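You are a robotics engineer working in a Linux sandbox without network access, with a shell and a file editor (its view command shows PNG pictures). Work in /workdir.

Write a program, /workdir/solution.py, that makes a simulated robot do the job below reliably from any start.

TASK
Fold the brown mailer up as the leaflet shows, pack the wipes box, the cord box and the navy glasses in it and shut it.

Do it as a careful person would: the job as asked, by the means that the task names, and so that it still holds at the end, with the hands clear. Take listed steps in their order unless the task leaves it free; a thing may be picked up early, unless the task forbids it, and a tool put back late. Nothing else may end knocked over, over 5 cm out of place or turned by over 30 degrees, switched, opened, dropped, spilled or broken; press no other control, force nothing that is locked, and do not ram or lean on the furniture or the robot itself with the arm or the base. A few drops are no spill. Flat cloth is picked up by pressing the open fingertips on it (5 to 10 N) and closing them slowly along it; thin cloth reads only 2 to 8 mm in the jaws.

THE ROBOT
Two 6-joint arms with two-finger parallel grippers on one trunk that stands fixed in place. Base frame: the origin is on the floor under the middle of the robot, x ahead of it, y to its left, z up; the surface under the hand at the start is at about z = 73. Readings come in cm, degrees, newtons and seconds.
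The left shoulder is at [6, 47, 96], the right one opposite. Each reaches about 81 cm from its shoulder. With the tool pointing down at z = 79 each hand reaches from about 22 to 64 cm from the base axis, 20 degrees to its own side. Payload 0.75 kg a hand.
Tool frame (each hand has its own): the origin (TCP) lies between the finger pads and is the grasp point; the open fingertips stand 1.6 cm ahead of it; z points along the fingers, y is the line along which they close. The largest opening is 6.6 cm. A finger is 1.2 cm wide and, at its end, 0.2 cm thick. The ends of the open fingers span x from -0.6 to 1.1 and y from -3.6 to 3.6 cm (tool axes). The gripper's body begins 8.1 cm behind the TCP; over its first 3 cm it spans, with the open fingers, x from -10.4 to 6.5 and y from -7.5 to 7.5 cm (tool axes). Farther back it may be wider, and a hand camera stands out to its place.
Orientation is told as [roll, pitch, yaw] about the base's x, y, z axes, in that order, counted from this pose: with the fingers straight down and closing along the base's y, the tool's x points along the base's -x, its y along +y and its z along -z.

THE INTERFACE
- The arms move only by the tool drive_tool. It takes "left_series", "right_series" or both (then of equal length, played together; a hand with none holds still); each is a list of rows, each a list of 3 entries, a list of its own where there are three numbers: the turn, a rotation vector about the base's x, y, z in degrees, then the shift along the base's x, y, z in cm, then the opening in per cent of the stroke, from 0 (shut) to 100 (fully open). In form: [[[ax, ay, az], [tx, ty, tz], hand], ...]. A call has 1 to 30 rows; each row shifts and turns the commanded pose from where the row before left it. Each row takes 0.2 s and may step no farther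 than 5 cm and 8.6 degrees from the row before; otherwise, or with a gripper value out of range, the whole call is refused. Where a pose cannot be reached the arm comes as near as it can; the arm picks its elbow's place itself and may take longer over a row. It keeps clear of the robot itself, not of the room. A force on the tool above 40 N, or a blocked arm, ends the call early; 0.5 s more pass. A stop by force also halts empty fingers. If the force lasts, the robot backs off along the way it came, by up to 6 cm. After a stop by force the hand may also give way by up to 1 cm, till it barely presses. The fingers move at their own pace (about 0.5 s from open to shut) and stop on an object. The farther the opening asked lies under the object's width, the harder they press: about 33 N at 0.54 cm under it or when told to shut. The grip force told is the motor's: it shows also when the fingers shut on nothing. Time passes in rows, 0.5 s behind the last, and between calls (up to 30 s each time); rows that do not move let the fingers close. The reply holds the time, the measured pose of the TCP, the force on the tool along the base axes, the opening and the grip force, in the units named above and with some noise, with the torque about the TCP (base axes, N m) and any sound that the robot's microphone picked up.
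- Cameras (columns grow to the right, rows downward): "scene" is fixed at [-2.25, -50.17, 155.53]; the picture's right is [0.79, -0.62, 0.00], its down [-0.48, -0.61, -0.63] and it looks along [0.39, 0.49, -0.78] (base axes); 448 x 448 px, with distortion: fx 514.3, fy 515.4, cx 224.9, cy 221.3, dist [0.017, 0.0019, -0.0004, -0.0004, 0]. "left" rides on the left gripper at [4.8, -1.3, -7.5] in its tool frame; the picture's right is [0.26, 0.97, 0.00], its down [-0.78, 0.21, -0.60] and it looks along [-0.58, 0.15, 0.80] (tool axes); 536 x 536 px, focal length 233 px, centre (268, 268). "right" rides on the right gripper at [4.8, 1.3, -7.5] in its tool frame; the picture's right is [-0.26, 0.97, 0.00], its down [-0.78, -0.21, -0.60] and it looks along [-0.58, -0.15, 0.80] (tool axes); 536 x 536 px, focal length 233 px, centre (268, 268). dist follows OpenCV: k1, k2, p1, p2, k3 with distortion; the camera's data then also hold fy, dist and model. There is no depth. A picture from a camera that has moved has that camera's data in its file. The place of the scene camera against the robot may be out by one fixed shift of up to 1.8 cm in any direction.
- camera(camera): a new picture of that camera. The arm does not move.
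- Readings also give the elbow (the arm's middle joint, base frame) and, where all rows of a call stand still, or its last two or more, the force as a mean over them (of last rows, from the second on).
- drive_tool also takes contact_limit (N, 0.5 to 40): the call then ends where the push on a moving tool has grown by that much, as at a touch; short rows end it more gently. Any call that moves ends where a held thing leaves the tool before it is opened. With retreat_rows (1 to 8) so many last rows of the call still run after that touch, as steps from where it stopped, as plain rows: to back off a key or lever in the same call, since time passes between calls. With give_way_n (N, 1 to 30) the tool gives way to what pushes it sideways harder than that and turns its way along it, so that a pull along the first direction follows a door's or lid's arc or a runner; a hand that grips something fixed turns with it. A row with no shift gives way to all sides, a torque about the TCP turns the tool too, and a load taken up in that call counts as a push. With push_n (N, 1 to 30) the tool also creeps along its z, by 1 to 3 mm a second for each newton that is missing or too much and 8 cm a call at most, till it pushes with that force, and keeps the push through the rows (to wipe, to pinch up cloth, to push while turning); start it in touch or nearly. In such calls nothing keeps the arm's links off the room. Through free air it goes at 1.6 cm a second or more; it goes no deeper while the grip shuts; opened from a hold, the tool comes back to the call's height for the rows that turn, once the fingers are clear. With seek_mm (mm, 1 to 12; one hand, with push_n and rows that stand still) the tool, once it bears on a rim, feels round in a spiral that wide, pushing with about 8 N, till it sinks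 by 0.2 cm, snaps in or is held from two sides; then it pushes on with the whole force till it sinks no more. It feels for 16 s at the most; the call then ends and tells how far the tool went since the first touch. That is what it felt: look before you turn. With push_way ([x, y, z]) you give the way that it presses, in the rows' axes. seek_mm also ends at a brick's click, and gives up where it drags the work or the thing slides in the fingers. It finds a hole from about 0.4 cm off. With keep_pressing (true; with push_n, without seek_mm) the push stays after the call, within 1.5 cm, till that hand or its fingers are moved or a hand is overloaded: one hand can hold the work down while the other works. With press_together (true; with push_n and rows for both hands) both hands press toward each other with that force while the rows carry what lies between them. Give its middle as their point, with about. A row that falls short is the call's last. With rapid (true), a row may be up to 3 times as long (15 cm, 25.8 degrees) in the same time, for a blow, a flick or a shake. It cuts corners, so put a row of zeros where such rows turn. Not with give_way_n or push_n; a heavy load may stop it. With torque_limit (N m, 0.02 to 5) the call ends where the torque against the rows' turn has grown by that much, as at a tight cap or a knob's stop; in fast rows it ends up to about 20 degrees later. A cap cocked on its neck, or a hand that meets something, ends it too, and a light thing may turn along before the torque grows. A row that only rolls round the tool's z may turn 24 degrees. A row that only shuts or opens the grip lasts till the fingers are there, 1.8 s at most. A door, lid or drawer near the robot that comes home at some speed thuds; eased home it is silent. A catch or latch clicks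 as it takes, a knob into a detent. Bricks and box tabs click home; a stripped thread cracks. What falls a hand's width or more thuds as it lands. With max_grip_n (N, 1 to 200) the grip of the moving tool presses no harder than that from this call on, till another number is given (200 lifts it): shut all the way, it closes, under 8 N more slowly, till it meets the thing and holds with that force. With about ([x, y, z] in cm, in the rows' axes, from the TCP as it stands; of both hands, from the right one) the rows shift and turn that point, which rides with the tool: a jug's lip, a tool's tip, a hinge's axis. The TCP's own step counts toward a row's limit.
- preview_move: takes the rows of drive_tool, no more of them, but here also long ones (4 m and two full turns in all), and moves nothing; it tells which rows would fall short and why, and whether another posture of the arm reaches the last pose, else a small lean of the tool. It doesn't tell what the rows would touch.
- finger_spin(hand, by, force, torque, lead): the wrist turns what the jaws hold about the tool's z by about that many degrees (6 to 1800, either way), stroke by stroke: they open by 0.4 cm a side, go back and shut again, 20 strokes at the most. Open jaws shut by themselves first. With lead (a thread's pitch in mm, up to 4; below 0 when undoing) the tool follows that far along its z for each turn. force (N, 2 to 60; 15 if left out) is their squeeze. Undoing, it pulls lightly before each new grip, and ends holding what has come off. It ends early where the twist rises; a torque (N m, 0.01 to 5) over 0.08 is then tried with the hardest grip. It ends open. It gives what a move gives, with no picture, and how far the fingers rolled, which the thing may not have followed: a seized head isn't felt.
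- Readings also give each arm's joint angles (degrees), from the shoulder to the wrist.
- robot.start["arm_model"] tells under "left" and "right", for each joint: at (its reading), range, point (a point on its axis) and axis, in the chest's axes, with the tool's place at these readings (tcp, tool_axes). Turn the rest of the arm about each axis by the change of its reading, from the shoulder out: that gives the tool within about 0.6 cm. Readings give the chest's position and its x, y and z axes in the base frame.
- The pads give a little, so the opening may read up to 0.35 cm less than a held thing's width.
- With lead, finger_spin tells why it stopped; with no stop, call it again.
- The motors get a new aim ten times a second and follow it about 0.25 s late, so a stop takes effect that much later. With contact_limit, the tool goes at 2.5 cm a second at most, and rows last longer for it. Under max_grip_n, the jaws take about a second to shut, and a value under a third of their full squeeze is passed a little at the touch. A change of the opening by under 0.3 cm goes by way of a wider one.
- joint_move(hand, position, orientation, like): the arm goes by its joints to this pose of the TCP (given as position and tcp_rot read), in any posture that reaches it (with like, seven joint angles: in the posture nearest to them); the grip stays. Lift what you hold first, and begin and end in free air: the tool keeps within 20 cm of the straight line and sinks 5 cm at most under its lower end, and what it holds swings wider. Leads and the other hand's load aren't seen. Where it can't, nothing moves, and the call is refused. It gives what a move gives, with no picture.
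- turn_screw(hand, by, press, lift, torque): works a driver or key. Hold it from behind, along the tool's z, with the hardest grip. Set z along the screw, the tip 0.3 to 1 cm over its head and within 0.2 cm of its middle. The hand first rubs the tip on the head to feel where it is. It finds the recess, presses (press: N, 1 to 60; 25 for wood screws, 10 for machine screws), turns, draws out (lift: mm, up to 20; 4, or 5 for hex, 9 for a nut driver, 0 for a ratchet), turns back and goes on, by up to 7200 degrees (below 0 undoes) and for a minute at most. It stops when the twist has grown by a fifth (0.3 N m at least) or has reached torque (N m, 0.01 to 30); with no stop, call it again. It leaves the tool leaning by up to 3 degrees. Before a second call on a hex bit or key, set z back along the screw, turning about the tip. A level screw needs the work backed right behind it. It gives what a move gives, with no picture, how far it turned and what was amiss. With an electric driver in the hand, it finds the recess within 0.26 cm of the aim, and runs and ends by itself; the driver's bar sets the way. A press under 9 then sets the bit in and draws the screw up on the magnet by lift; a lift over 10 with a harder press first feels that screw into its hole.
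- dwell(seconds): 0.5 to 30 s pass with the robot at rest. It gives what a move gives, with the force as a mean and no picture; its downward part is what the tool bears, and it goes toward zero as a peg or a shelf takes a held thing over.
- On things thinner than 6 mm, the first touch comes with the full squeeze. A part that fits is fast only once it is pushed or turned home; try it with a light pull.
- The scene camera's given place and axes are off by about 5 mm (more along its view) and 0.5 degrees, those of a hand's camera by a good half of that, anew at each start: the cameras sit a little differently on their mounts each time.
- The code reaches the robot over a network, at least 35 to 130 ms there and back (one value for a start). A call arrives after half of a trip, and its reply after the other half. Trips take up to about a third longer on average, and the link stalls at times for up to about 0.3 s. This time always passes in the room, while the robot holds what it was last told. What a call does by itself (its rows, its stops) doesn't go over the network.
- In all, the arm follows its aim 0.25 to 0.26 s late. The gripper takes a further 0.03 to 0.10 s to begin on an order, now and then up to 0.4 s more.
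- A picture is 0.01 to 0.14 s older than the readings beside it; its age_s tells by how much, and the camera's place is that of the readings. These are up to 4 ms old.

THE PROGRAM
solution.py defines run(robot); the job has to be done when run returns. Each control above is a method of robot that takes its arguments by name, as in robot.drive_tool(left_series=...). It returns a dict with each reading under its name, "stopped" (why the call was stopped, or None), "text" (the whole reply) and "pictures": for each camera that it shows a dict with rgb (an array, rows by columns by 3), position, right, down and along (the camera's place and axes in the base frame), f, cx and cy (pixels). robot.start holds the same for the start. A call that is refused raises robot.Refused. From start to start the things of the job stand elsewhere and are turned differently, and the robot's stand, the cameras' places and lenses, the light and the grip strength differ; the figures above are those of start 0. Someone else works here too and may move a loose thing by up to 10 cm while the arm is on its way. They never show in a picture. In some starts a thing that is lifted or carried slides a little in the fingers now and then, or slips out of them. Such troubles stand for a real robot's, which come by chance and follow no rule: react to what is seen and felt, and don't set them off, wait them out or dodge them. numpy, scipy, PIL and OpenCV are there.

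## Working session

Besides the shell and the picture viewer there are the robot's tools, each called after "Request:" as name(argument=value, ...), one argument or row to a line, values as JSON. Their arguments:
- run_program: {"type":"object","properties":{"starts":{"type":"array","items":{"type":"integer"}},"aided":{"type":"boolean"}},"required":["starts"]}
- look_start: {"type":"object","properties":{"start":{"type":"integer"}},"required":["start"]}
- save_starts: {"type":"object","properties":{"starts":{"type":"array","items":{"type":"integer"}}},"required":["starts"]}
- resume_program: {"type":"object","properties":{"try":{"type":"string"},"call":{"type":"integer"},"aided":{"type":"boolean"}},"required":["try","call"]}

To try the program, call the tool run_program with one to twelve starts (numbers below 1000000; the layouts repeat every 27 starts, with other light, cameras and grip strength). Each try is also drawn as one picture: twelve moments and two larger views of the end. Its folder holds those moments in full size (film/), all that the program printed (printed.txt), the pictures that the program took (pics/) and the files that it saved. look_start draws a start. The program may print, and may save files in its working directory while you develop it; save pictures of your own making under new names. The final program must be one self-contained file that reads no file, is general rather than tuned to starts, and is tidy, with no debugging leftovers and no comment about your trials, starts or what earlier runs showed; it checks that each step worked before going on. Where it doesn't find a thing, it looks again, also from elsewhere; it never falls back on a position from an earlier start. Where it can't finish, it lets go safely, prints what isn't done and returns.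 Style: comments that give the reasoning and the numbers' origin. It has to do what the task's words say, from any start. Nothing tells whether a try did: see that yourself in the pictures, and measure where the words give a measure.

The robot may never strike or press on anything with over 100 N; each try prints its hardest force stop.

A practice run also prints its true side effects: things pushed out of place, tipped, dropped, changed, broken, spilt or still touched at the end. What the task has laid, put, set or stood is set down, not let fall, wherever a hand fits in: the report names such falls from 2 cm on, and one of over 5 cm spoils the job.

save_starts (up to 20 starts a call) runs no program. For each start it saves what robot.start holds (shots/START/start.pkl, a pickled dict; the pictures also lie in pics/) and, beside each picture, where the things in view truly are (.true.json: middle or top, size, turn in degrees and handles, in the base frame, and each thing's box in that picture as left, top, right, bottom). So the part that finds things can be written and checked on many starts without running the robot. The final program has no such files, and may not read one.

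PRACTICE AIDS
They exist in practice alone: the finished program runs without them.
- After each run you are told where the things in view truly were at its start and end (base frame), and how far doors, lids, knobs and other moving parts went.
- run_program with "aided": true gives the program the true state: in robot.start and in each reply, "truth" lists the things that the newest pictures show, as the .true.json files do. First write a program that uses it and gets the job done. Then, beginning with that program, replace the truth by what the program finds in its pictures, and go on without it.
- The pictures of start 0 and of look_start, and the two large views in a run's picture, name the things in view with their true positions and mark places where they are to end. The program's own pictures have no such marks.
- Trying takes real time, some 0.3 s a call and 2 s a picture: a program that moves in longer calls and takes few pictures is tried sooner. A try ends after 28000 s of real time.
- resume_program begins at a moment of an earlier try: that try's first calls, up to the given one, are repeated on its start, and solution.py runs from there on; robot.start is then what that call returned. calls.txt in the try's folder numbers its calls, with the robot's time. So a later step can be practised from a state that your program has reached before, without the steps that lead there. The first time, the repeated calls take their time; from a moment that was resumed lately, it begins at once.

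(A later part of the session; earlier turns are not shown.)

```bash
cd /workdir && ls . src dev && cat mk d p && wc -l src/*.py && cat src/a_core.py
```

```text
.:
__pycache__
d
dev
mk
out
p
pics
runs
shots
solution.py
src
start0

dev:
an.py
c1.py
cal.pkl
cal1.py
cal2.py
cal3.py
chk.py
dry.py
e01.py
e02.py
e03.py
e04.py
e05.py
e06.py
e07.py
e08.py
e09.py
e10.py
e11.py
e12.py
e13.py
e14.py
e15.py
e16.py
e17.py
e18.py
e19.py
e20.py
e21.py
e22.py
e23.py
e24.py
e25.py
e26.py
e27.py
fit0.py
gen_cal.py
geo.py
lib0.py
lib1.py
mask.pkl
mont.py
summ.py
tr.py
u.py
wrap.py
x5.py

src:
a_core.py
b_model.py
d_job.py
#!/bin/bash
# mk eNN [RUN_START CALL]
cat src/[a-y]_*.py dev/wrap.py dev/x5.py dev/$1.py > solution.py
if [ -n "$2" ]; then python3 - "$2" "$3" >> solution.py <<'P'
import sys,pickle,glob,base64,zlib
r=(sys.argv[1]+'_*').split('_'); n=int(sys.argv[2])
S=pickle.load(open(glob.glob('runs/%03d_start%s/states.pkl'%(int(r[0]),r[1]))[0],'rb'))
print(f'N0={n}\nSTATE={base64.b64encode(zlib.compress(S[n]))!r}' if n in S else f'N0={n}')
if n not in S: print('NO STATE',sorted(S),file=sys.stderr)
P
fi
python3 -c "compile(open('solution.py').read(),'s','exec')"
#!/bin/bash
# dry run, only the tight places
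python3 dev/dry.py "$1" | python3 -c "
import sys,re
last=None
for l in sys.stdin:
    if l.startswith('--') or 'Error' in l or 'File' in l: print(l.strip()); continue
    bad=[m[0] for m in re.finditer(r'[\w+-]+/[a-z ]+=(-?[\d.]+)',l) if float(m[1])<(${2:-0.5} if not m[0].startswith('fin') else -0.2)]+re.findall(r'. q\[[^]]*\]!!',l)+[m[0] for m in re.finditer(r'hands ([\d.]+) \S+',l) if float(m[1])<2]
    if bad and bad!=last: print(l.split(':')[0],*bad)
    last=bad
"
#!/bin/bash
cat $(ls -d runs/* | sort | tail -${2:-1} | sed 's/$/\/printed.txt/') | head -${1:-200} | cut -c1-${3:-210}
  288 src/a_core.py
   92 src/b_model.py
  294 src/d_job.py
  674 total
import re
from collections import namedtuple

import cv2
import numpy as np
from scipy.ndimage import map_coordinates
from scipy.optimize import least_squares
from scipy.spatial.transform import Rotation

# ---------------------------------------------------------------- geometry
# Lengths are in cm, angles in degrees and forces in newtons throughout.

X, Y, Z = np.eye(3)
LEFT, RIGHT = 1, -1
SIDES = (LEFT, RIGHT)
NAME = {LEFT: "left", RIGHT: "right"}


class Trouble(Exception):
    """A step could not be done; the text says which."""


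def vec(*values):
    return np.array(values, float)


def unit(v):
    return np.asarray(v, float) / np.linalg.norm(v)


def sin(angle):
    return np.sin(np.radians(angle))


def cos(angle):
    return np.cos(np.radians(angle))


def atan2(y, x):
    return np.degrees(np.arctan2(y, x))


def wrap(angle, period=360.0):
    return (angle + period / 2) % period - period / 2


def rot_x(a):
    c, s = cos(a), sin(a)
    return np.array([[1, 0, 0], [0, c, -s], [0, s, c]])


def rot_y(a):
    c, s = cos(a), sin(a)
    return np.array([[c, 0, s], [0, 1, 0], [-s, 0, c]])


def rot_z(a):
    c, s = cos(a), sin(a)
    return np.array([[c, -s, 0], [s, c, 0], [0, 0, 1]])


def turn(rotation_vector):
    return Rotation.from_rotvec(rotation_vector, degrees=True).as_matrix()


def turn_of(matrix):
    return Rotation.from_matrix(matrix).as_rotvec(degrees=True)


def tool_axes(along, x_hint):
    """The tool's axes with the fingers along a direction and x as near to a hint as can be."""
    z = unit(along)
    x = unit(x_hint - z * (x_hint @ z))
    return np.column_stack([x, np.cross(z, x), z])


# ---------------------------------------------------------------- the arms
# Link lengths and joint ranges are those of robot.start["arm_model"].

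ELBOW = vec(5.955, 0, 30)
FOREARM, HAND = 30.0, 19.97
TIP = 1.6                       # the fingertips stand this far ahead of the TCP
STROKE = 6.6
FLANGE = np.array([[0, 0, 1.0], [0, 1, 0], [-1, 0, 0]])
JOINT_LOW, JOINT_HIGH = vec(-175, -104, 2, -175, -105, -175), vec(175, 70, 178, 175, 126, 175)
# The joints are springs with friction. Measured as command minus reading: degrees lost to
# friction, degrees of sag per N m of weight, and degrees given per N m from outside.
FRICTION = vec(0.29, 0.62, 0.52, 0.07, 0.11, 0.29)
SAG = vec(0, -0.11, -0.24, -1.2, -0.6, -0.8)
GIVE = vec(0.6, 0.22, 0.25, 0.72, 0.72, 1.0)

# A hand's goal: the point between the fingertips, the tool's axes, the opening, the force to exert.
Pose = namedtuple("Pose", "tip axes gap push", defaults=(np.zeros(3),))


def shoulder(side):
    return vec(6, 47 * side, 96)


def chain(side, q):
    """TCP, tool axes, and a point and the axis of each joint, at the joint angles q."""
    waist = rot_z(q[0])
    upper = waist @ rot_y(q[1])
    fore = upper @ rot_y(q[2] - 90)
    rolled = fore @ rot_x(q[3])
    hand = rolled @ rot_y(q[4]) @ rot_x(q[5])
    root = shoulder(side)
    elbow = root + upper @ ELBOW
    wrist = elbow + fore[:, 0] * FOREARM
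    points = np.array([root, root, elbow, wrist, wrist, wrist])
    axes = np.array([Z, waist[:, 1], waist[:, 1], fore[:, 0], rolled[:, 1], hand[:, 0]])
    return wrist + hand[:, 0] * HAND, hand @ FLANGE, points, axes


def solve_joints(side, tcp, axes, near=None):
    """The joint angles for a pose: with the wrist bent down, or the way that is nearer to `near`."""
    reach = tcp - axes[:, 2] * HAND - shoulder(side)
    upper, bend = np.linalg.norm(ELBOW), atan2(ELBOW[0], ELBOW[2])
    span = min(np.linalg.norm(reach), upper + FOREARM - 1e-6)
    lift = np.degrees(np.arccos((upper ** 2 + span ** 2 - FOREARM ** 2) / (2 * upper * span)))
    inner = np.degrees(np.arccos((upper ** 2 + FOREARM ** 2 - span ** 2) / (2 * upper * FOREARM)))
    arm = vec(atan2(reach[1], reach[0]), atan2(np.hypot(*reach[:2]), reach[2]) - lift - bend,
              180 - inner + bend)
    w = (rot_z(arm[0]) @ rot_y(arm[1] + arm[2] - 90)).T @ axes @ FLANGE.T
    wrist = vec(atan2(w[1, 0], -w[2, 0]), atan2(np.hypot(w[1, 0], w[2, 0]), w[0, 0]),
                atan2(w[0, 1], w[0, 2]))
    flipped = wrap(wrist * vec(1, -1, 1) + vec(180, 0, 180))
    if near is not None and abs(flipped - near[3:]).sum() < abs(wrist - near[3:]).sum():
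        wrist = flipped
    return np.r_[arm, wrist]


class Arm:
    """Turns true poses into the commands that bring a soft, slightly miscounted arm there."""

    def __init__(self, side, reading):
        self.side, self.name = side, NAME[side]
        self.miscount = np.zeros(6)     # true joint angles minus read ones
        self.shift = np.zeros(3)        # true place of the shoulder minus the given one
        self.drag = np.zeros(6)         # which way each joint last moved, from -1 to 1
        self.read(reading)
        self.goal = self.pose()
        self.resume()

    def read(self, reading):
        angles = np.delete(reading[self.name + "_joint angles"], 2).astype(float)
        angles[[0, 3, 5]] *= -self.side
        self.read_tcp = vec(*reading[self.name + "_position"])
        self.read_axes = Rotation.from_euler(
            "xyz", reading[self.name + "_tcp_rot"], degrees=True).as_matrix() @ np.diag([-1, 1, -1])
        self.joints = solve_joints(self.side, self.read_tcp, self.read_axes, angles)
        self.opening = reading[self.name + "_opening"]
        self.force = vec(*reading.get(self.name + "_mean force", reading[self.name + "_wrist_force"]))

    def pose(self):
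        """Where the hand truly is."""
        tcp, axes = chain(self.side, self.joints + self.miscount)[:2]
        return Pose(tcp + self.shift + axes[:, 2] * TIP, axes, self.opening)

    def is_free(self):
        """In free air a hand comes within 0.6 cm of its goal and reads under 5 N."""
        return np.linalg.norm(self.pose().tip - self.goal.tip) < 0.9 and np.linalg.norm(self.force) < 7

    def resume(self):
        """Plan on from where the hand is; only right while nothing bears on it."""
        self.goal = self.pose()._replace(gap=self.goal.gap)
        self.planned = self.joints
        self.command = self.command_for(self.joints, np.zeros(3))

    def joints_for(self, pose, near=None):
        tcp = pose.tip - pose.axes[:, 2] * TIP - self.shift
        return solve_joints(self.side, tcp, pose.axes, near) - self.miscount

    def command_for(self, q, push):
        tcp, axes, points, pivots = chain(self.side, q)
        # Weight (N), centre and last carrying joint of the upper arm, the forearm and the hand.
        links = ((7.7, points[1] + 0.75 * (points[2] - points[1]), 1),
                 (7.3, points[2] + pivots[3] * 18.8, 2), (7.0, points[3] + axes @ vec(-2.2, 0, 9.8), 5))
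        weight = sum((np.cross(centre - points, -load * Z) * pivots).sum(1) * (np.arange(6) <= last)
                     for load, centre, last in links) / 100
        outside = (np.cross(tcp + axes[:, 2] * TIP - points, push) * pivots).sum(1) / 100
        return chain(self.side, q + SAG * weight + FRICTION * self.drag + GIVE * outside)[:2]

    def step(self, pose):
        """The turn and shift of the command that take the hand on to a pose close by."""
        q = self.joints_for(pose, self.planned)
        self.drag = np.clip(self.drag + (q - self.planned) / 0.06, -1, 1)
        before, self.command = self.command, self.command_for(q, pose.push)
        self.planned, self.goal = q, pose
        return turn_of(self.command[1] @ before[1].T), self.command[0] - before[0]

    def between(self, a, b, share):
        """A pose on the straight way from a to b.

        Wide turns follow the joints, which keeps the wrist clear of its dead point.
        """
        spin = turn_of(b.axes @ a.axes.T)
        axes = turn(spin * share) @ a.axes
        if self.swing(a, b) > 30:
            first, last = self.joints_for(a), self.joints_for(b)
            axes = chain(self.side, first + (last - first) * share + self.miscount)[1]
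        return Pose(a.tip + (b.tip - a.tip) * share, axes, a.gap + (b.gap - a.gap) * share,
                    a.push + (b.push - a.push) * share)

    def swing(self, a, b):
        """How far the joint that turns most has to turn from a to b."""
        return abs(self.joints_for(b) - self.joints_for(a)).max()


class Rig:
    """Both arms, moved together along lists of poses."""

    def __init__(self, robot):
        self.robot = robot
        self.arms = {side: Arm(side, robot.start) for side in SIDES}
        self.heard = ""
        self.carrying = False

    def move(self, paths, pace=3.0, turn_pace=7.0, rest=0, free=False, **options):
        """Follow paths {side: poses} in step, at `pace` cm a row. False if the robot stopped short.

        With free, the hands end in free air, and their readings correct the planning.
        """
        paths = {side: [self.arms[side].goal, *([path] if isinstance(path, Pose) else path)]
                 for side, path in paths.items()}
        stages = []
        for index in range(1, max(map(len, paths.values()))):
            legs = {side: (path + path[-1:] * index)[index - 1:index + 1] for side, path in paths.items()}
            count = int(max(max(np.linalg.norm(b.tip - a.tip) / pace, np.linalg.norm(b.push - a.push) / 8,
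                                self.arms[side].swing(a, b) / turn_pace)
                            for side, (a, b) in legs.items())) + 1
            stages += [{side: self.arms[side].between(a, b, k / count) for side, (a, b) in legs.items()}
                       for k in range(1, count + 1)]
        stages += stages[-1:] * rest
        self.heard = ""
        while stages:
            stages = self.play(stages, options)
        if stages is None:
            return False
        if free:
            if not all(self.arms[side].is_free() for side in paths):
                return False
            for side in paths:
                self.arms[side].resume()
        return True

    def play(self, stages, options):
        """Send as many stages as fit in one call. Gives those that remain, None if the way is barred."""
        rows, owners = {side: [] for side in stages[0]}, []
        for number, stage in enumerate(stages, 1):
            steps = {side: self.arms[side].step(pose) for side, pose in stage.items()}
            # A row may hold 8.6 degrees and 5 cm at the most, and a call 30 rows.
            parts = int(max(max(np.linalg.norm(spin) / 8.4, np.linalg.norm(shift) / 4.8)
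                            for spin, shift in steps.values())) + 1
            for side, (spin, shift) in steps.items():
                opening = float(np.clip(stage[side].gap / STROKE * 100, 0, 100))
                rows[side] += [[(spin / parts).tolist(), (shift / parts).tolist(), opening]] * parts
            owners += [number] * parts
            if len(owners) > 26:
                break
        reply = self.robot.drive_tool(**{NAME[side] + "_series": rows[side] for side in rows}, **options)
        self.heard += reply["text"]
        for arm in self.arms.values():
            arm.read(reply)
        # A stop resets the commands of both hands, a pose out of reach that of the one.
        goals = {side: arm.goal for side, arm in self.arms.items()}
        reset = [arm for arm in self.arms.values()
                 if reply["stopped"] or arm.name + " hand out of reach" in reply["text"]]
        for arm in reset:
            arm.resume()
        # Card that gives way between the fingers is taken for a lost load: both hands then go on.
        slid = re.search(r"stopped in row (\d+).*held thing left", reply["text"])
        if slid and not self.carrying:
            number = owners[min(int(slid[1]), len(owners)) - 1]
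            return [{**goals, **stage} for stage in stages[min(number, len(stages) - 1):]]
        return None if reset else stages[owners[-1]:]

    def place(self, paths, within=0.1, **options):
        """Move through free air, and correct until the readings agree with the last poses."""
        ends = {side: path if isinstance(path, Pose) else path[-1] for side, path in paths.items()}
        for _ in range(3):
            if not self.move(paths, free=True, **options):
                return False
            paths = {side: end for side, end in ends.items()
                     if np.linalg.norm(self.arms[side].pose().tip - end.tip) > within}
            if not paths:
                break
        return True
```

```bash
cd /workdir && cat src/b_model.py src/d_job.py
```

```text
# ---------------------------------------------------------------- the mailer
# Its own axes: u toward the lid, v to the left, z up, from the middle of the base on the table.
# The outlines were measured on pictures of the flat blank.

TABLE = 73.0
CARD = 0.3
HALF_DEPTH, HALF_WIDTH = 5.15, 9.83     # the base's creases
WALL = 6.3                              # from a wall's foot crease to its top
EAR_CREASE, WING_CREASE, TUCK_CREASE = 9.48, 8.7, 21.41
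SIDE_END = 22.95                        # the free edge of an inner wall

# A panel hangs on its parent by a crease that lies `at` from the middle in the direction `out`.
Panel = namedtuple("Panel", "parent out at outline")


def cut_blank():
    def box(u0, u1, v):
        return np.array([(u0, -v), (u1, -v), (u1, v), (u0, v)], float)

    panels = {
        "base": Panel(None, X, 0, box(-HALF_DEPTH, HALF_DEPTH, HALF_WIDTH)),
        "front": Panel("base", -X, HALF_DEPTH, box(-11.43, -HALF_DEPTH, EAR_CREASE)),
        "back": Panel("base", X, HALF_DEPTH, box(HALF_DEPTH, 11.45, EAR_CREASE)),
        "lid": Panel("back", X, 11.45, box(11.45, TUCK_CREASE, WING_CREASE)),
        "tuck": Panel("lid", X, TUCK_CREASE, np.array([
            (TUCK_CREASE, -8.1), (25.2, -8.1), (26.5, -7.55), (27.05, -6.2),
            (27.05, 6.2), (26.5, 7.55), (25.2, 8.1), (TUCK_CREASE, 8.1)])),
    }
    ear = np.array([(5.4, EAR_CREASE), (11.35, EAR_CREASE), (11.35, 11.3), (9.7, 14.1), (5.4, 14.1)])
    for side in SIDES:
        for name, parent, at, outline in (
                ("back ear", "back", EAR_CREASE, ear),
                ("front ear", "front", EAR_CREASE, ear[::-1] * (-1, 1)),
                ("outer", "base", HALF_WIDTH, [(-5.28, HALF_WIDTH), (5.28, HALF_WIDTH), (5.28, 16.12), (-5.28, 16.12)]),
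                ("top", ("outer", side), 16.12, [(-4.85, 16.12), (4.85, 16.12), (4.85, 16.82), (-4.85, 16.82)]),
                ("inner", ("top", side), 16.82, [(-4.85, 16.82), (4.85, 16.82), (4.7, SIDE_END), (-4.7, SIDE_END)]),
                ("wing", "lid", WING_CREASE, [(11.7, WING_CREASE), (20.95, WING_CREASE), (18.8, 13.95),
                                              (15.9, 13.95), (13.9, 12.7), (12.35, 10.9)])):
            panels[name, side] = Panel(parent, Y * side, at, (np.array(outline) * (1, side))[::side])
    return panels


PANELS = cut_blank()
CREASES = [name for name in PANELS if name != "base"]


class Mailer:
    """Where the mailer lies, and how far each crease is folded."""

    def __init__(self, x, y, yaw, angles=None):
        self.centre, self.yaw, self.axes = vec(x, y, TABLE), yaw, rot_z(yaw)
        self.angles = {**dict.fromkeys(CREASES, 0.0), **(angles or {})}

    def folded(self, angles):
        return Mailer(*self.centre[:2], self.yaw, {**self.angles, **angles})

    def frames(self):
        """For each panel, the turn and shift that take it from the flat blank to its place."""
        frames = {"base": (self.axes, self.centre)}
        for name in CREASES:
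            panel = PANELS[name]
            angle = self.angles[name]
            fold = rot_y(-angle * panel.out[0]) if panel.out[0] else rot_x(angle * panel.out[1])
            pivot = panel.out * panel.at + Z * CARD / 2
            axes, origin = frames[panel.parent]
            frames[name] = axes @ fold, origin + axes @ (pivot - fold @ pivot)
        return frames

    def point(self, panel, u, v, z=CARD / 2):
        """Where a point of the flat blank now is, in the mailer's own axes."""
        axes, origin = self.frames()[panel]
        return (axes @ vec(u, v, z) + origin - self.centre) @ self.axes

    def pose(self, side, point, axes, gap=0.0, push=(0, 0, 0), spot=(0, 0, 0)):
        """A hand's pose from the mailer's axes, given for the left hand and mirrored for the right.

        `spot` is the part of the hand that is to be at the point, from between the fingertips.
        """
        mirror = np.diag([1.0, side, 1.0])
        frame = self.axes @ mirror
        return Pose(self.centre + frame @ (vec(*point) - axes @ vec(*spot)), frame @ axes @ mirror,
                    gap, frame @ vec(*push))


def aim(heading, dip, roll=0.0):
    """Tool axes with the fingers toward a heading, dipped below the level, closing on the level.

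    The camera is then under the hand and its motor block on top; `roll` turns about the fingers.
    """
    return rot_z(heading) @ rot_y(dip) @ FLANGE @ rot_z(roll)


# ---------------------------------------------------------------- the job

CORNER = 0.55       # half the width of a fingertip


def backed(pose, distance):
    """The pose drawn back along the fingers, with no force."""
    return pose._replace(tip=pose.tip - pose.axes[:, 2] * distance, push=np.zeros(3))


def raised(pose, height):
    return pose._replace(tip=pose.tip + Z * height, push=np.zeros(3))


def lowest_spot(axes, gap):
    """The corner of the fingertips that meets a level surface first."""
    return vec(-CORNER * np.tanh(30 * axes[2, 0]), -gap / 2 * np.tanh(30 * axes[2, 1]), 0)


class Job:
    def __init__(self, robot):
        self.rig = Rig(robot)
        self.arms = self.rig.arms
        self.mailer = None

    # ------------------------------------------------------------ getting about

    def rest_pose(self, side):
        return self.mailer.pose(side, (-2, 21, 15), aim(-85, 60, -120), STROKE)

    def travel(self, targets, leave=8.0, approach=8.0, within=0.12):
        """Bring hands to poses in free air: back along the fingers, round the outside, and in."""
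        paths = {}
        for side, target in targets.items():
            here = self.arms[side].goal
            first, last = backed(here, leave), backed(target, approach)
            middle = self.arms[side].between(first, last, 0.5)
            if np.linalg.norm(turn_of(first.axes @ last.axes.T)) > 35:
                middle = middle._replace(tip=self.mailer.pose(side, (-2, 22, 13), last.axes).tip)
            paths[side] = [backed(here, 0), first, middle, last, target]
        if not self.rig.place(paths, within=within, pace=4.0):
            raise Trouble("an arm was stopped on its way")

    def go(self, paths, **options):
        if not self.rig.move(paths, **options):
            raise Trouble("an arm was stopped on its way")

    def hold_down(self, side, point, axes=aim(-90, 58, 180), gap=0.0, force=22.0):
        """Press the blank on the table with both fingertips."""
        pose = self.mailer.pose(side, (*point, CARD), axes, gap, spot=lowest_spot(axes, gap))
        self.travel({side: raised(pose, 0.8)}, within=0.2)
        self.rig.move({side: [pose, pose._replace(push=-force * Z)]}, pace=0.5)

    # ------------------------------------------------------------ folding

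    def drag(self, target):
        """Slide the blank under two pressed fingertips."""
        def pressing(mailer, side):
            return mailer.pose(side, (along, 12, CARD + 0.2), aim(-90, 68, 180))

        start = self.mailer
        along = 8.0 if start.angles["back"] < 5 else 1.0
        self.travel({side: raised(pressing(start, side), 1) for side in SIDES}, leave=0, within=0.3)
        paths = {}
        for side in SIDES:
            poses = [pressing(Mailer(*(start.centre + (target.centre - start.centre) * share)[:2],
                                     start.yaw + (target.yaw - start.yaw) * share), side)
                     for share in np.linspace(0, 1, 5)]
            way = poses[-1].tip - poses[-2].tip
            pull = 4.0 * way / (np.linalg.norm(way) + 0.05)
            paths[side] = [poses[0], poses[0]._replace(push=-10 * Z),
                           *(pose._replace(push=pull - 10 * Z) for pose in poses[1:]),
                           poses[-1]._replace(push=-10 * Z), raised(poses[-1], 1)]
        self.rig.move(paths, pace=0.7, free=True)
        self.mailer = target.folded(start.angles)

    def prise(self, side, crease, edge, inward, axes, angle, force):
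        """Lift an edge that lies flat on the table, by the friction of a fingertip pushed against it.

        The hand turns half as far as the panel, or the edge would roll off the fingertip.
        """
        def at(point, push=(0, 0, 0), lift=0.0):
            fold, half = (Mailer(0, 0, 0, {crease: lift * share}) for share in (1, 0.5))
            return self.mailer.pose(side, fold.point(crease, *point), half.frames()[crease][0] @ axes, STROKE,
                                    fold.frames()[crease][0] @ push, (CORNER, STROKE / 2, 0))

        arm = self.arms[side]
        start = vec(*edge, 0) - inward * 0.6
        self.travel({side: at(start + Z)}, approach=4)
        self.go({side: [at(start), at(start, -5 * Z)]}, pace=0.4)
        rep('touch', side)
        edge, down = vec(*edge, (arm.pose().tip - at(start).tip)[2]), 5.0
        for _ in range(3):
            down -= np.clip(arm.force[2] - 3.5, -2, 6)
            self.go({side: [at(edge, force * inward - down * Z)]}, pace=0.3, rest=2)
            rep('edge', side)
            if -arm.force @ unit(arm.goal.push * (1, 1, 0)) > arm.force[2] + 3:
                break
        self.go({side: [at(edge, force * inward + (3.5 - down) * Z, 1),
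                        *(at(edge, force * inward + 2.5 * Z, lift) for lift in np.linspace(5, angle, 6))]}, pace=0.4)
        rep('up', side)
        self.go({side: [at(edge, lift=angle), at(edge - 2 * inward, lift=angle)]}, pace=1.0, free=True)
        rep('off')

    def peg(self, side, back, front=0.0, depth=2.0):
        """The shut fingers behind the side edge of the tuck flap, with the back wall at an angle.

        With `front`, the blank is also tipped up about the front wall's crease.
        """
        pivot = vec(-HALF_DEPTH, 0, CARD / 2)
        bent = self.mailer.folded({"back": back})
        point = pivot + rot_y(-front) @ (bent.point("lid", 23.4, 8.1, -1.2) - pivot)
        slope = back + front
        axes = aim(np.interp(slope, (10, 60), (-74, -85)), np.interp(slope, (0, 15, 100, 130), (42, 27, 27, 35)))
        pose = bent.pose(side, point, axes, spot=(0, 0, -2.0))
        pose = raised(pose, max(0.0, TABLE + 0.55 - pose.tip[2]))
        return pose._replace(tip=pose.tip + unit(pose.axes[:, 2] * (1, 1, 0)) * (depth - 2.0))

    def lift_lid(self, side=LEFT):
        self.hold_down(-side, (10, -1))
        self.look()
        self.prise(side, "lid", (20.4, 9.9), rot_z(22) @ -X, rot_z(22) @ rot_y(5) @ aim(-90, 55), 44, 11)

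    def raise_back(self, side=LEFT):
        self.hold_down(-side, (-1.5, 3))
        self.look()
        angle = self.mailer.angles["back"]
        self.travel({side: self.peg(side, angle - 2, depth=-0.5)}, leave=3, approach=3)
        self.go({side: [self.peg(side, a, depth=2.4) for a in (angle - 2, angle + 6, angle + 15)]}, pace=0.7)
        rep('peg15', side)
        self.go({side: [self.peg(side, a, depth=2.4) for a in (30, 45, 60, 75)]}, pace=1.5)
        rep('peg', side)
        self.go({side: [self.peg(side, a) for a in (60, 45, 24)] + [self.peg(side, 24, depth=-2)]}, pace=2.0, free=True)
        rep('peg off')

    def tip_blank(self, side=LEFT):
        self.hold_down(-side, (-7.0, 0.5))
        self.look()
        angle = self.mailer.angles["back"]
        self.travel({side: self.peg(side, angle - 5, depth=-2)}, leave=3, approach=3)
        way = [(angle - 5, 0), (50, 5), (65, 12), (65, 25), (65, 40)]
        self.go({side: [self.peg(side, *angles) for angles in way]}, pace=1.5)
        rep('tipped', *SIDES)
        self.go({side: [self.peg(side, *angles) for angles in ((50, 30), (angle - 8, 12), (angle - 8, 12, -3))]},
                pace=2.0, free=True)
        rep('off')

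    def raise_front(self, side=LEFT):
        self.hold_down(-side, (2.5, 1.5))
        self.look()
        mailer, angle = self.mailer, self.mailer.angles["front"]

        def hook(angle, force=0.0, clear=0.0):
            radius, depth = (WALL, np.interp(angle, (25, 90), (min(1.2, start - 0.3), 1.2))) if angle < 105 else (5, 0)
            edge = mailer.folded({"front": angle}).point("front", -HALF_DEPTH - radius, 5.5, 0)
            return mailer.pose(side, edge - clear * X, rot_y(-4 - 0.15 * angle) @ aim(-90, 75, 180), STROKE,
                               force * unit((1, 0, np.interp(angle, (20, 90, 135), (0.4, 0, -1.5)))),
                               (-CORNER, STROKE / 2 + 0.1, -depth))

        start = WALL * sin(angle)
        self.travel({side: hook(angle, clear=0.8)}, approach=4)
        self.go({side: [hook(angle, 5), hook(35, 7), hook(50, 6)]}, pace=0.5)
        self.go({side: [hook(65, 5), hook(80, 4), hook(95, 4), hook(115, 4), hook(135, 4)]}, pace=0.8, rest=2)
        rep('135', side)
        self.go({side: [hook(110), hook(85), hook(62, clear=0.8)]}, pace=1.5, free=True)
        rep('off')
        self.go({side: [hook(80, 2), hook(95, 4), hook(115, 4), hook(135, 4), hook(137, 20)]}, pace=0.8, rest=8)
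        rep('135 hard', side)
        self.go({side: [hook(135), hook(110), hook(85), hook(62, clear=0.8), raised(hook(62, clear=0.8), 3)]}, pace=1.5, free=True)
        rep('off')

    def crease_back(self, side=LEFT):
        self.hold_down(-side, (0, 17.5), aim(-90, 45), STROKE)
        self.look()
        angle = self.mailer.angles["back"]
        self.travel({side: self.peg(side, angle - 5, depth=-2)}, leave=3, approach=3)
        self.go({side: [self.peg(side, a) for a in (angle - 5, 55, 70, 85, 100, 115, 130, 140)]}, pace=1.5)
        rep('140', *SIDES)
        self.go({side: [*(self.peg(side, a) for a in (130, 115, 100, 85, 70)), self.peg(side, 68, depth=-4)]},
                pace=2.5, free=True)
        rep('off')

    def press_back(self, side=LEFT):
        self.look()
        mailer = self.mailer

        def press(angle, force=0.0, clear=0.0):
            v, heading, dip, roll = (np.interp(angle, (75, 100, 120, 140), row) for row in (
                (7.6, 6.8, 5.5, 5.5), (-110, -114, -122, -135), (32, 38, 48, 58), (0, 0, -6, -12)))
            axes = aim(heading, dip, roll)
            return mailer.pose(side, mailer.folded({"back": angle}).point("back", 10.6, v, -0.25) + clear * X, axes,
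                               push=force * unit((-1, 0, np.interp(angle, (90, 135, 160), (0, -1.5, -3)))))

        def behind_lid(angle, depth=2.0, clear=0.0):
            point = mailer.folded({"back": 158, "lid": angle}).point("lid", 23.4, 8.1, 1.5 + clear)
            return mailer.pose(-side, point, aim(-94, 27), spot=(0, 0, -depth))

        self.travel({side: press(64, clear=1.8)}, leave=3, approach=7, within=0.3)
        self.go({side: [press(75, 1, 0.8), press(100, 2), press(120, 3), press(135, 5), press(146, 14), press(160, 21)]},
                pace=0.8, rest=2)
        rep('160', side)
        self.travel({-side: behind_lid(-14, -1, 0.8)}, approach=5, within=0.3)
        self.go({-side: [behind_lid(-14, 2, 0.8), behind_lid(-35), behind_lid(-54)]}, pace=1.5)
        rep('lid', *SIDES)
        self.go({-side: [behind_lid(-35), behind_lid(-14, 2, 0.8), behind_lid(-14, -6, 0.8)]}, pace=2.5, free=True)
        rep('lid off', side)
        self.go({side: [press(150, 4), press(135, 2), press(120, 1), press(100), press(78, clear=1.2)]}, pace=1.2, free=True)
        rep('off', side)

    def fold_ear(self, side, end):
        name = ("back ear" if end > 0 else "front ear", LEFT)
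        mailer = self.mailer

        def sweep(angle, radius, force=0.0):
            axes = (aim(np.interp(angle, (-30, 0, 90), (-100, -92, -75)), 40, -90) if end > 0 else
                    aim(-92, 48, -128))
            bent = mailer.folded({name: angle})
            point = bent.point(name, end * (HALF_DEPTH + 2.2), EAR_CREASE + radius, -0.4)
            inside = bent.point(name, end * (HALF_DEPTH + 2.2), EAR_CREASE + radius, 0.6)
            return mailer.pose(side, point, axes, push=force * (inside - point))

        angle = mailer.angles[name[0], side]
        start = sweep(angle - 5, 3.8)
        self.travel({side: start._replace(tip=start.tip + mailer.axes @ vec(1.8 * end, 0, 0))}, approach=6, within=0.3)
        self.go({side: [sweep(a, 3.5, 2.5) for a in np.linspace(angle + 15, 90, 6)]}, pace=0.7)
        rep('90', side)
        self.go({side: [sweep(115, 3.2, 2.5), sweep(140, 3.0, 2.5), sweep(160, 3.0, 2.5)]}, pace=0.7)
        rep('160', side)
        self.go({side: [sweep(130, 3.0), sweep(95, 3.0), sweep(55, 3.2)]}, pace=1.0, free=True)
        rep('off')

    def hold_base(self, side):
        self.hold_down(side, (-0.3, 3.2), rot_x(-22) @ aim(0, 78, 180))

    def fold_ears(self, side):
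        self.travel({side: self.rest_pose(side)}, approach=0, within=2)
        self.hold_base(-side)
        for end in (1, -1):
            self.look('scene', NAME[side])
            self.fold_ear(side, end)

    def right_wall(self, side, end):
        name = "back" if end > 0 else "front"
        mailer = self.mailer

        def push(angle, force=0.0, clear=0.0):
            point = mailer.folded({name: angle}).point(name, end * (HALF_DEPTH + 3.6), EAR_CREASE, -0.9 - clear)
            return mailer.pose(side, point, aim(-90, 31, -20), push=-end * force * X, spot=(0, 0, -1.5))

        self.travel({side: push(mailer.angles[name], clear=1.0)}, approach=5, within=0.3)
        self.go({side: [push(mailer.angles[name]), push(96, 3)]}, pace=0.5, rest=1)
        rep('pushed', side)
        self.go({side: [push(84, clear=0.8)]}, pace=0.8, free=True)
        rep('off')

    def raise_side(self, side, scoop=True):
        mailer = self.mailer
        outer, top, inner = (("outer", LEFT), ("top", LEFT), ("inner", LEFT))

        def under(angles, push, radius=1.3, clear=0.0, lean=42):
            point = mailer.folded(dict(zip((outer, top, inner), angles))).point(inner, -0.5, 16.82 + radius, -clear)
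            return mailer.pose(side, point, rot_x(-lean) @ aim(0, 90), STROKE, (0, *push), (0, STROKE / 2, 0))

        def out(pose, v, z):
            return pose._replace(tip=pose.tip + mailer.axes @ vec(0, v * side, z))

        first = under((0, 0, 8), (0, 0), 5.6, 0.6, 30)
        if scoop:
            self.rig.place({side: [out(first, 1.5, 1), out(first, 1.5, 0)]})
            self.go({side: [first, under((8, 0, 14), (0, 1), 4.2, 1.1, 38), under((20, 0, 20), (-0.5, 2), 2.8, 1.1)]}, pace=1.0)
        self.go({side: [under((38, 5, 15), (-1, 1.5), 1.5, 0.1), under((62, 8, 15), (-1.5, 1)), under((88, 10, 16), (-2, 0))]}, pace=1.0)
        self.go({side: [under((93, 35, 22), (-3, -4)), under((92, 65, 28), (-1, -8), lean=34)]}, pace=0.4)
        rep('65', side)
        last = under((40, 30, 14), (0, 0), clear=0.6)
        self.go({side: [under((85, 45, 16), (0, 0), lean=34), under((62, 35, 14), (0, 0)), last, out(last, 6, 1)]}, pace=2.0, free=True)
        rep('off', side)

    def on_roll(self, side, angles, push=(0, 0), squeeze=None, clear=0.0, lean=12, dip=70, radius=1.4):
        names = (("outer", LEFT), ("top", LEFT), ("inner", LEFT))
        point = self.mailer.folded(dict(zip(names, angles))).point(names[2], -1.8, 16.82 + radius, -clear)
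        gap = 3.4 if squeeze is None else (HALF_WIDTH + CARD / 2 - point[1]) / cos(lean) - squeeze
        return self.mailer.pose(side, point, rot_x(-lean) @ aim(0, dip, 180), gap, (0, *push), (-CORNER / 2, gap / 2, 0))

    def roll_side(self, side):
        foot, top, inner = (self.mailer.angles[name, side] for name in ("outer", "top", "inner"))
        self.travel({side: self.on_roll(side, (foot, top, inner), clear=3.5, lean=14, dip=85)}, leave=3, approach=0, within=0.15)
        self.go({side: [self.on_roll(side, (55, top, inner), lean=14, dip=85, clear=0.6),
                        self.on_roll(side, (62, top + 5, inner), (-2, -1), lean=14, dip=85),
                        self.on_roll(side, (88, top + 15, inner + 5), (-2, -4), lean=10, dip=80)]}, pace=0.7)
        rep('50', side)
        self.go({side: [self.on_roll(side, (89, 66, 25), (-1, -7), -0.3), self.on_roll(side, (89, 66, 50), (-1, -7), -0.1)]}, pace=0.4)
        rep('116', side)
```

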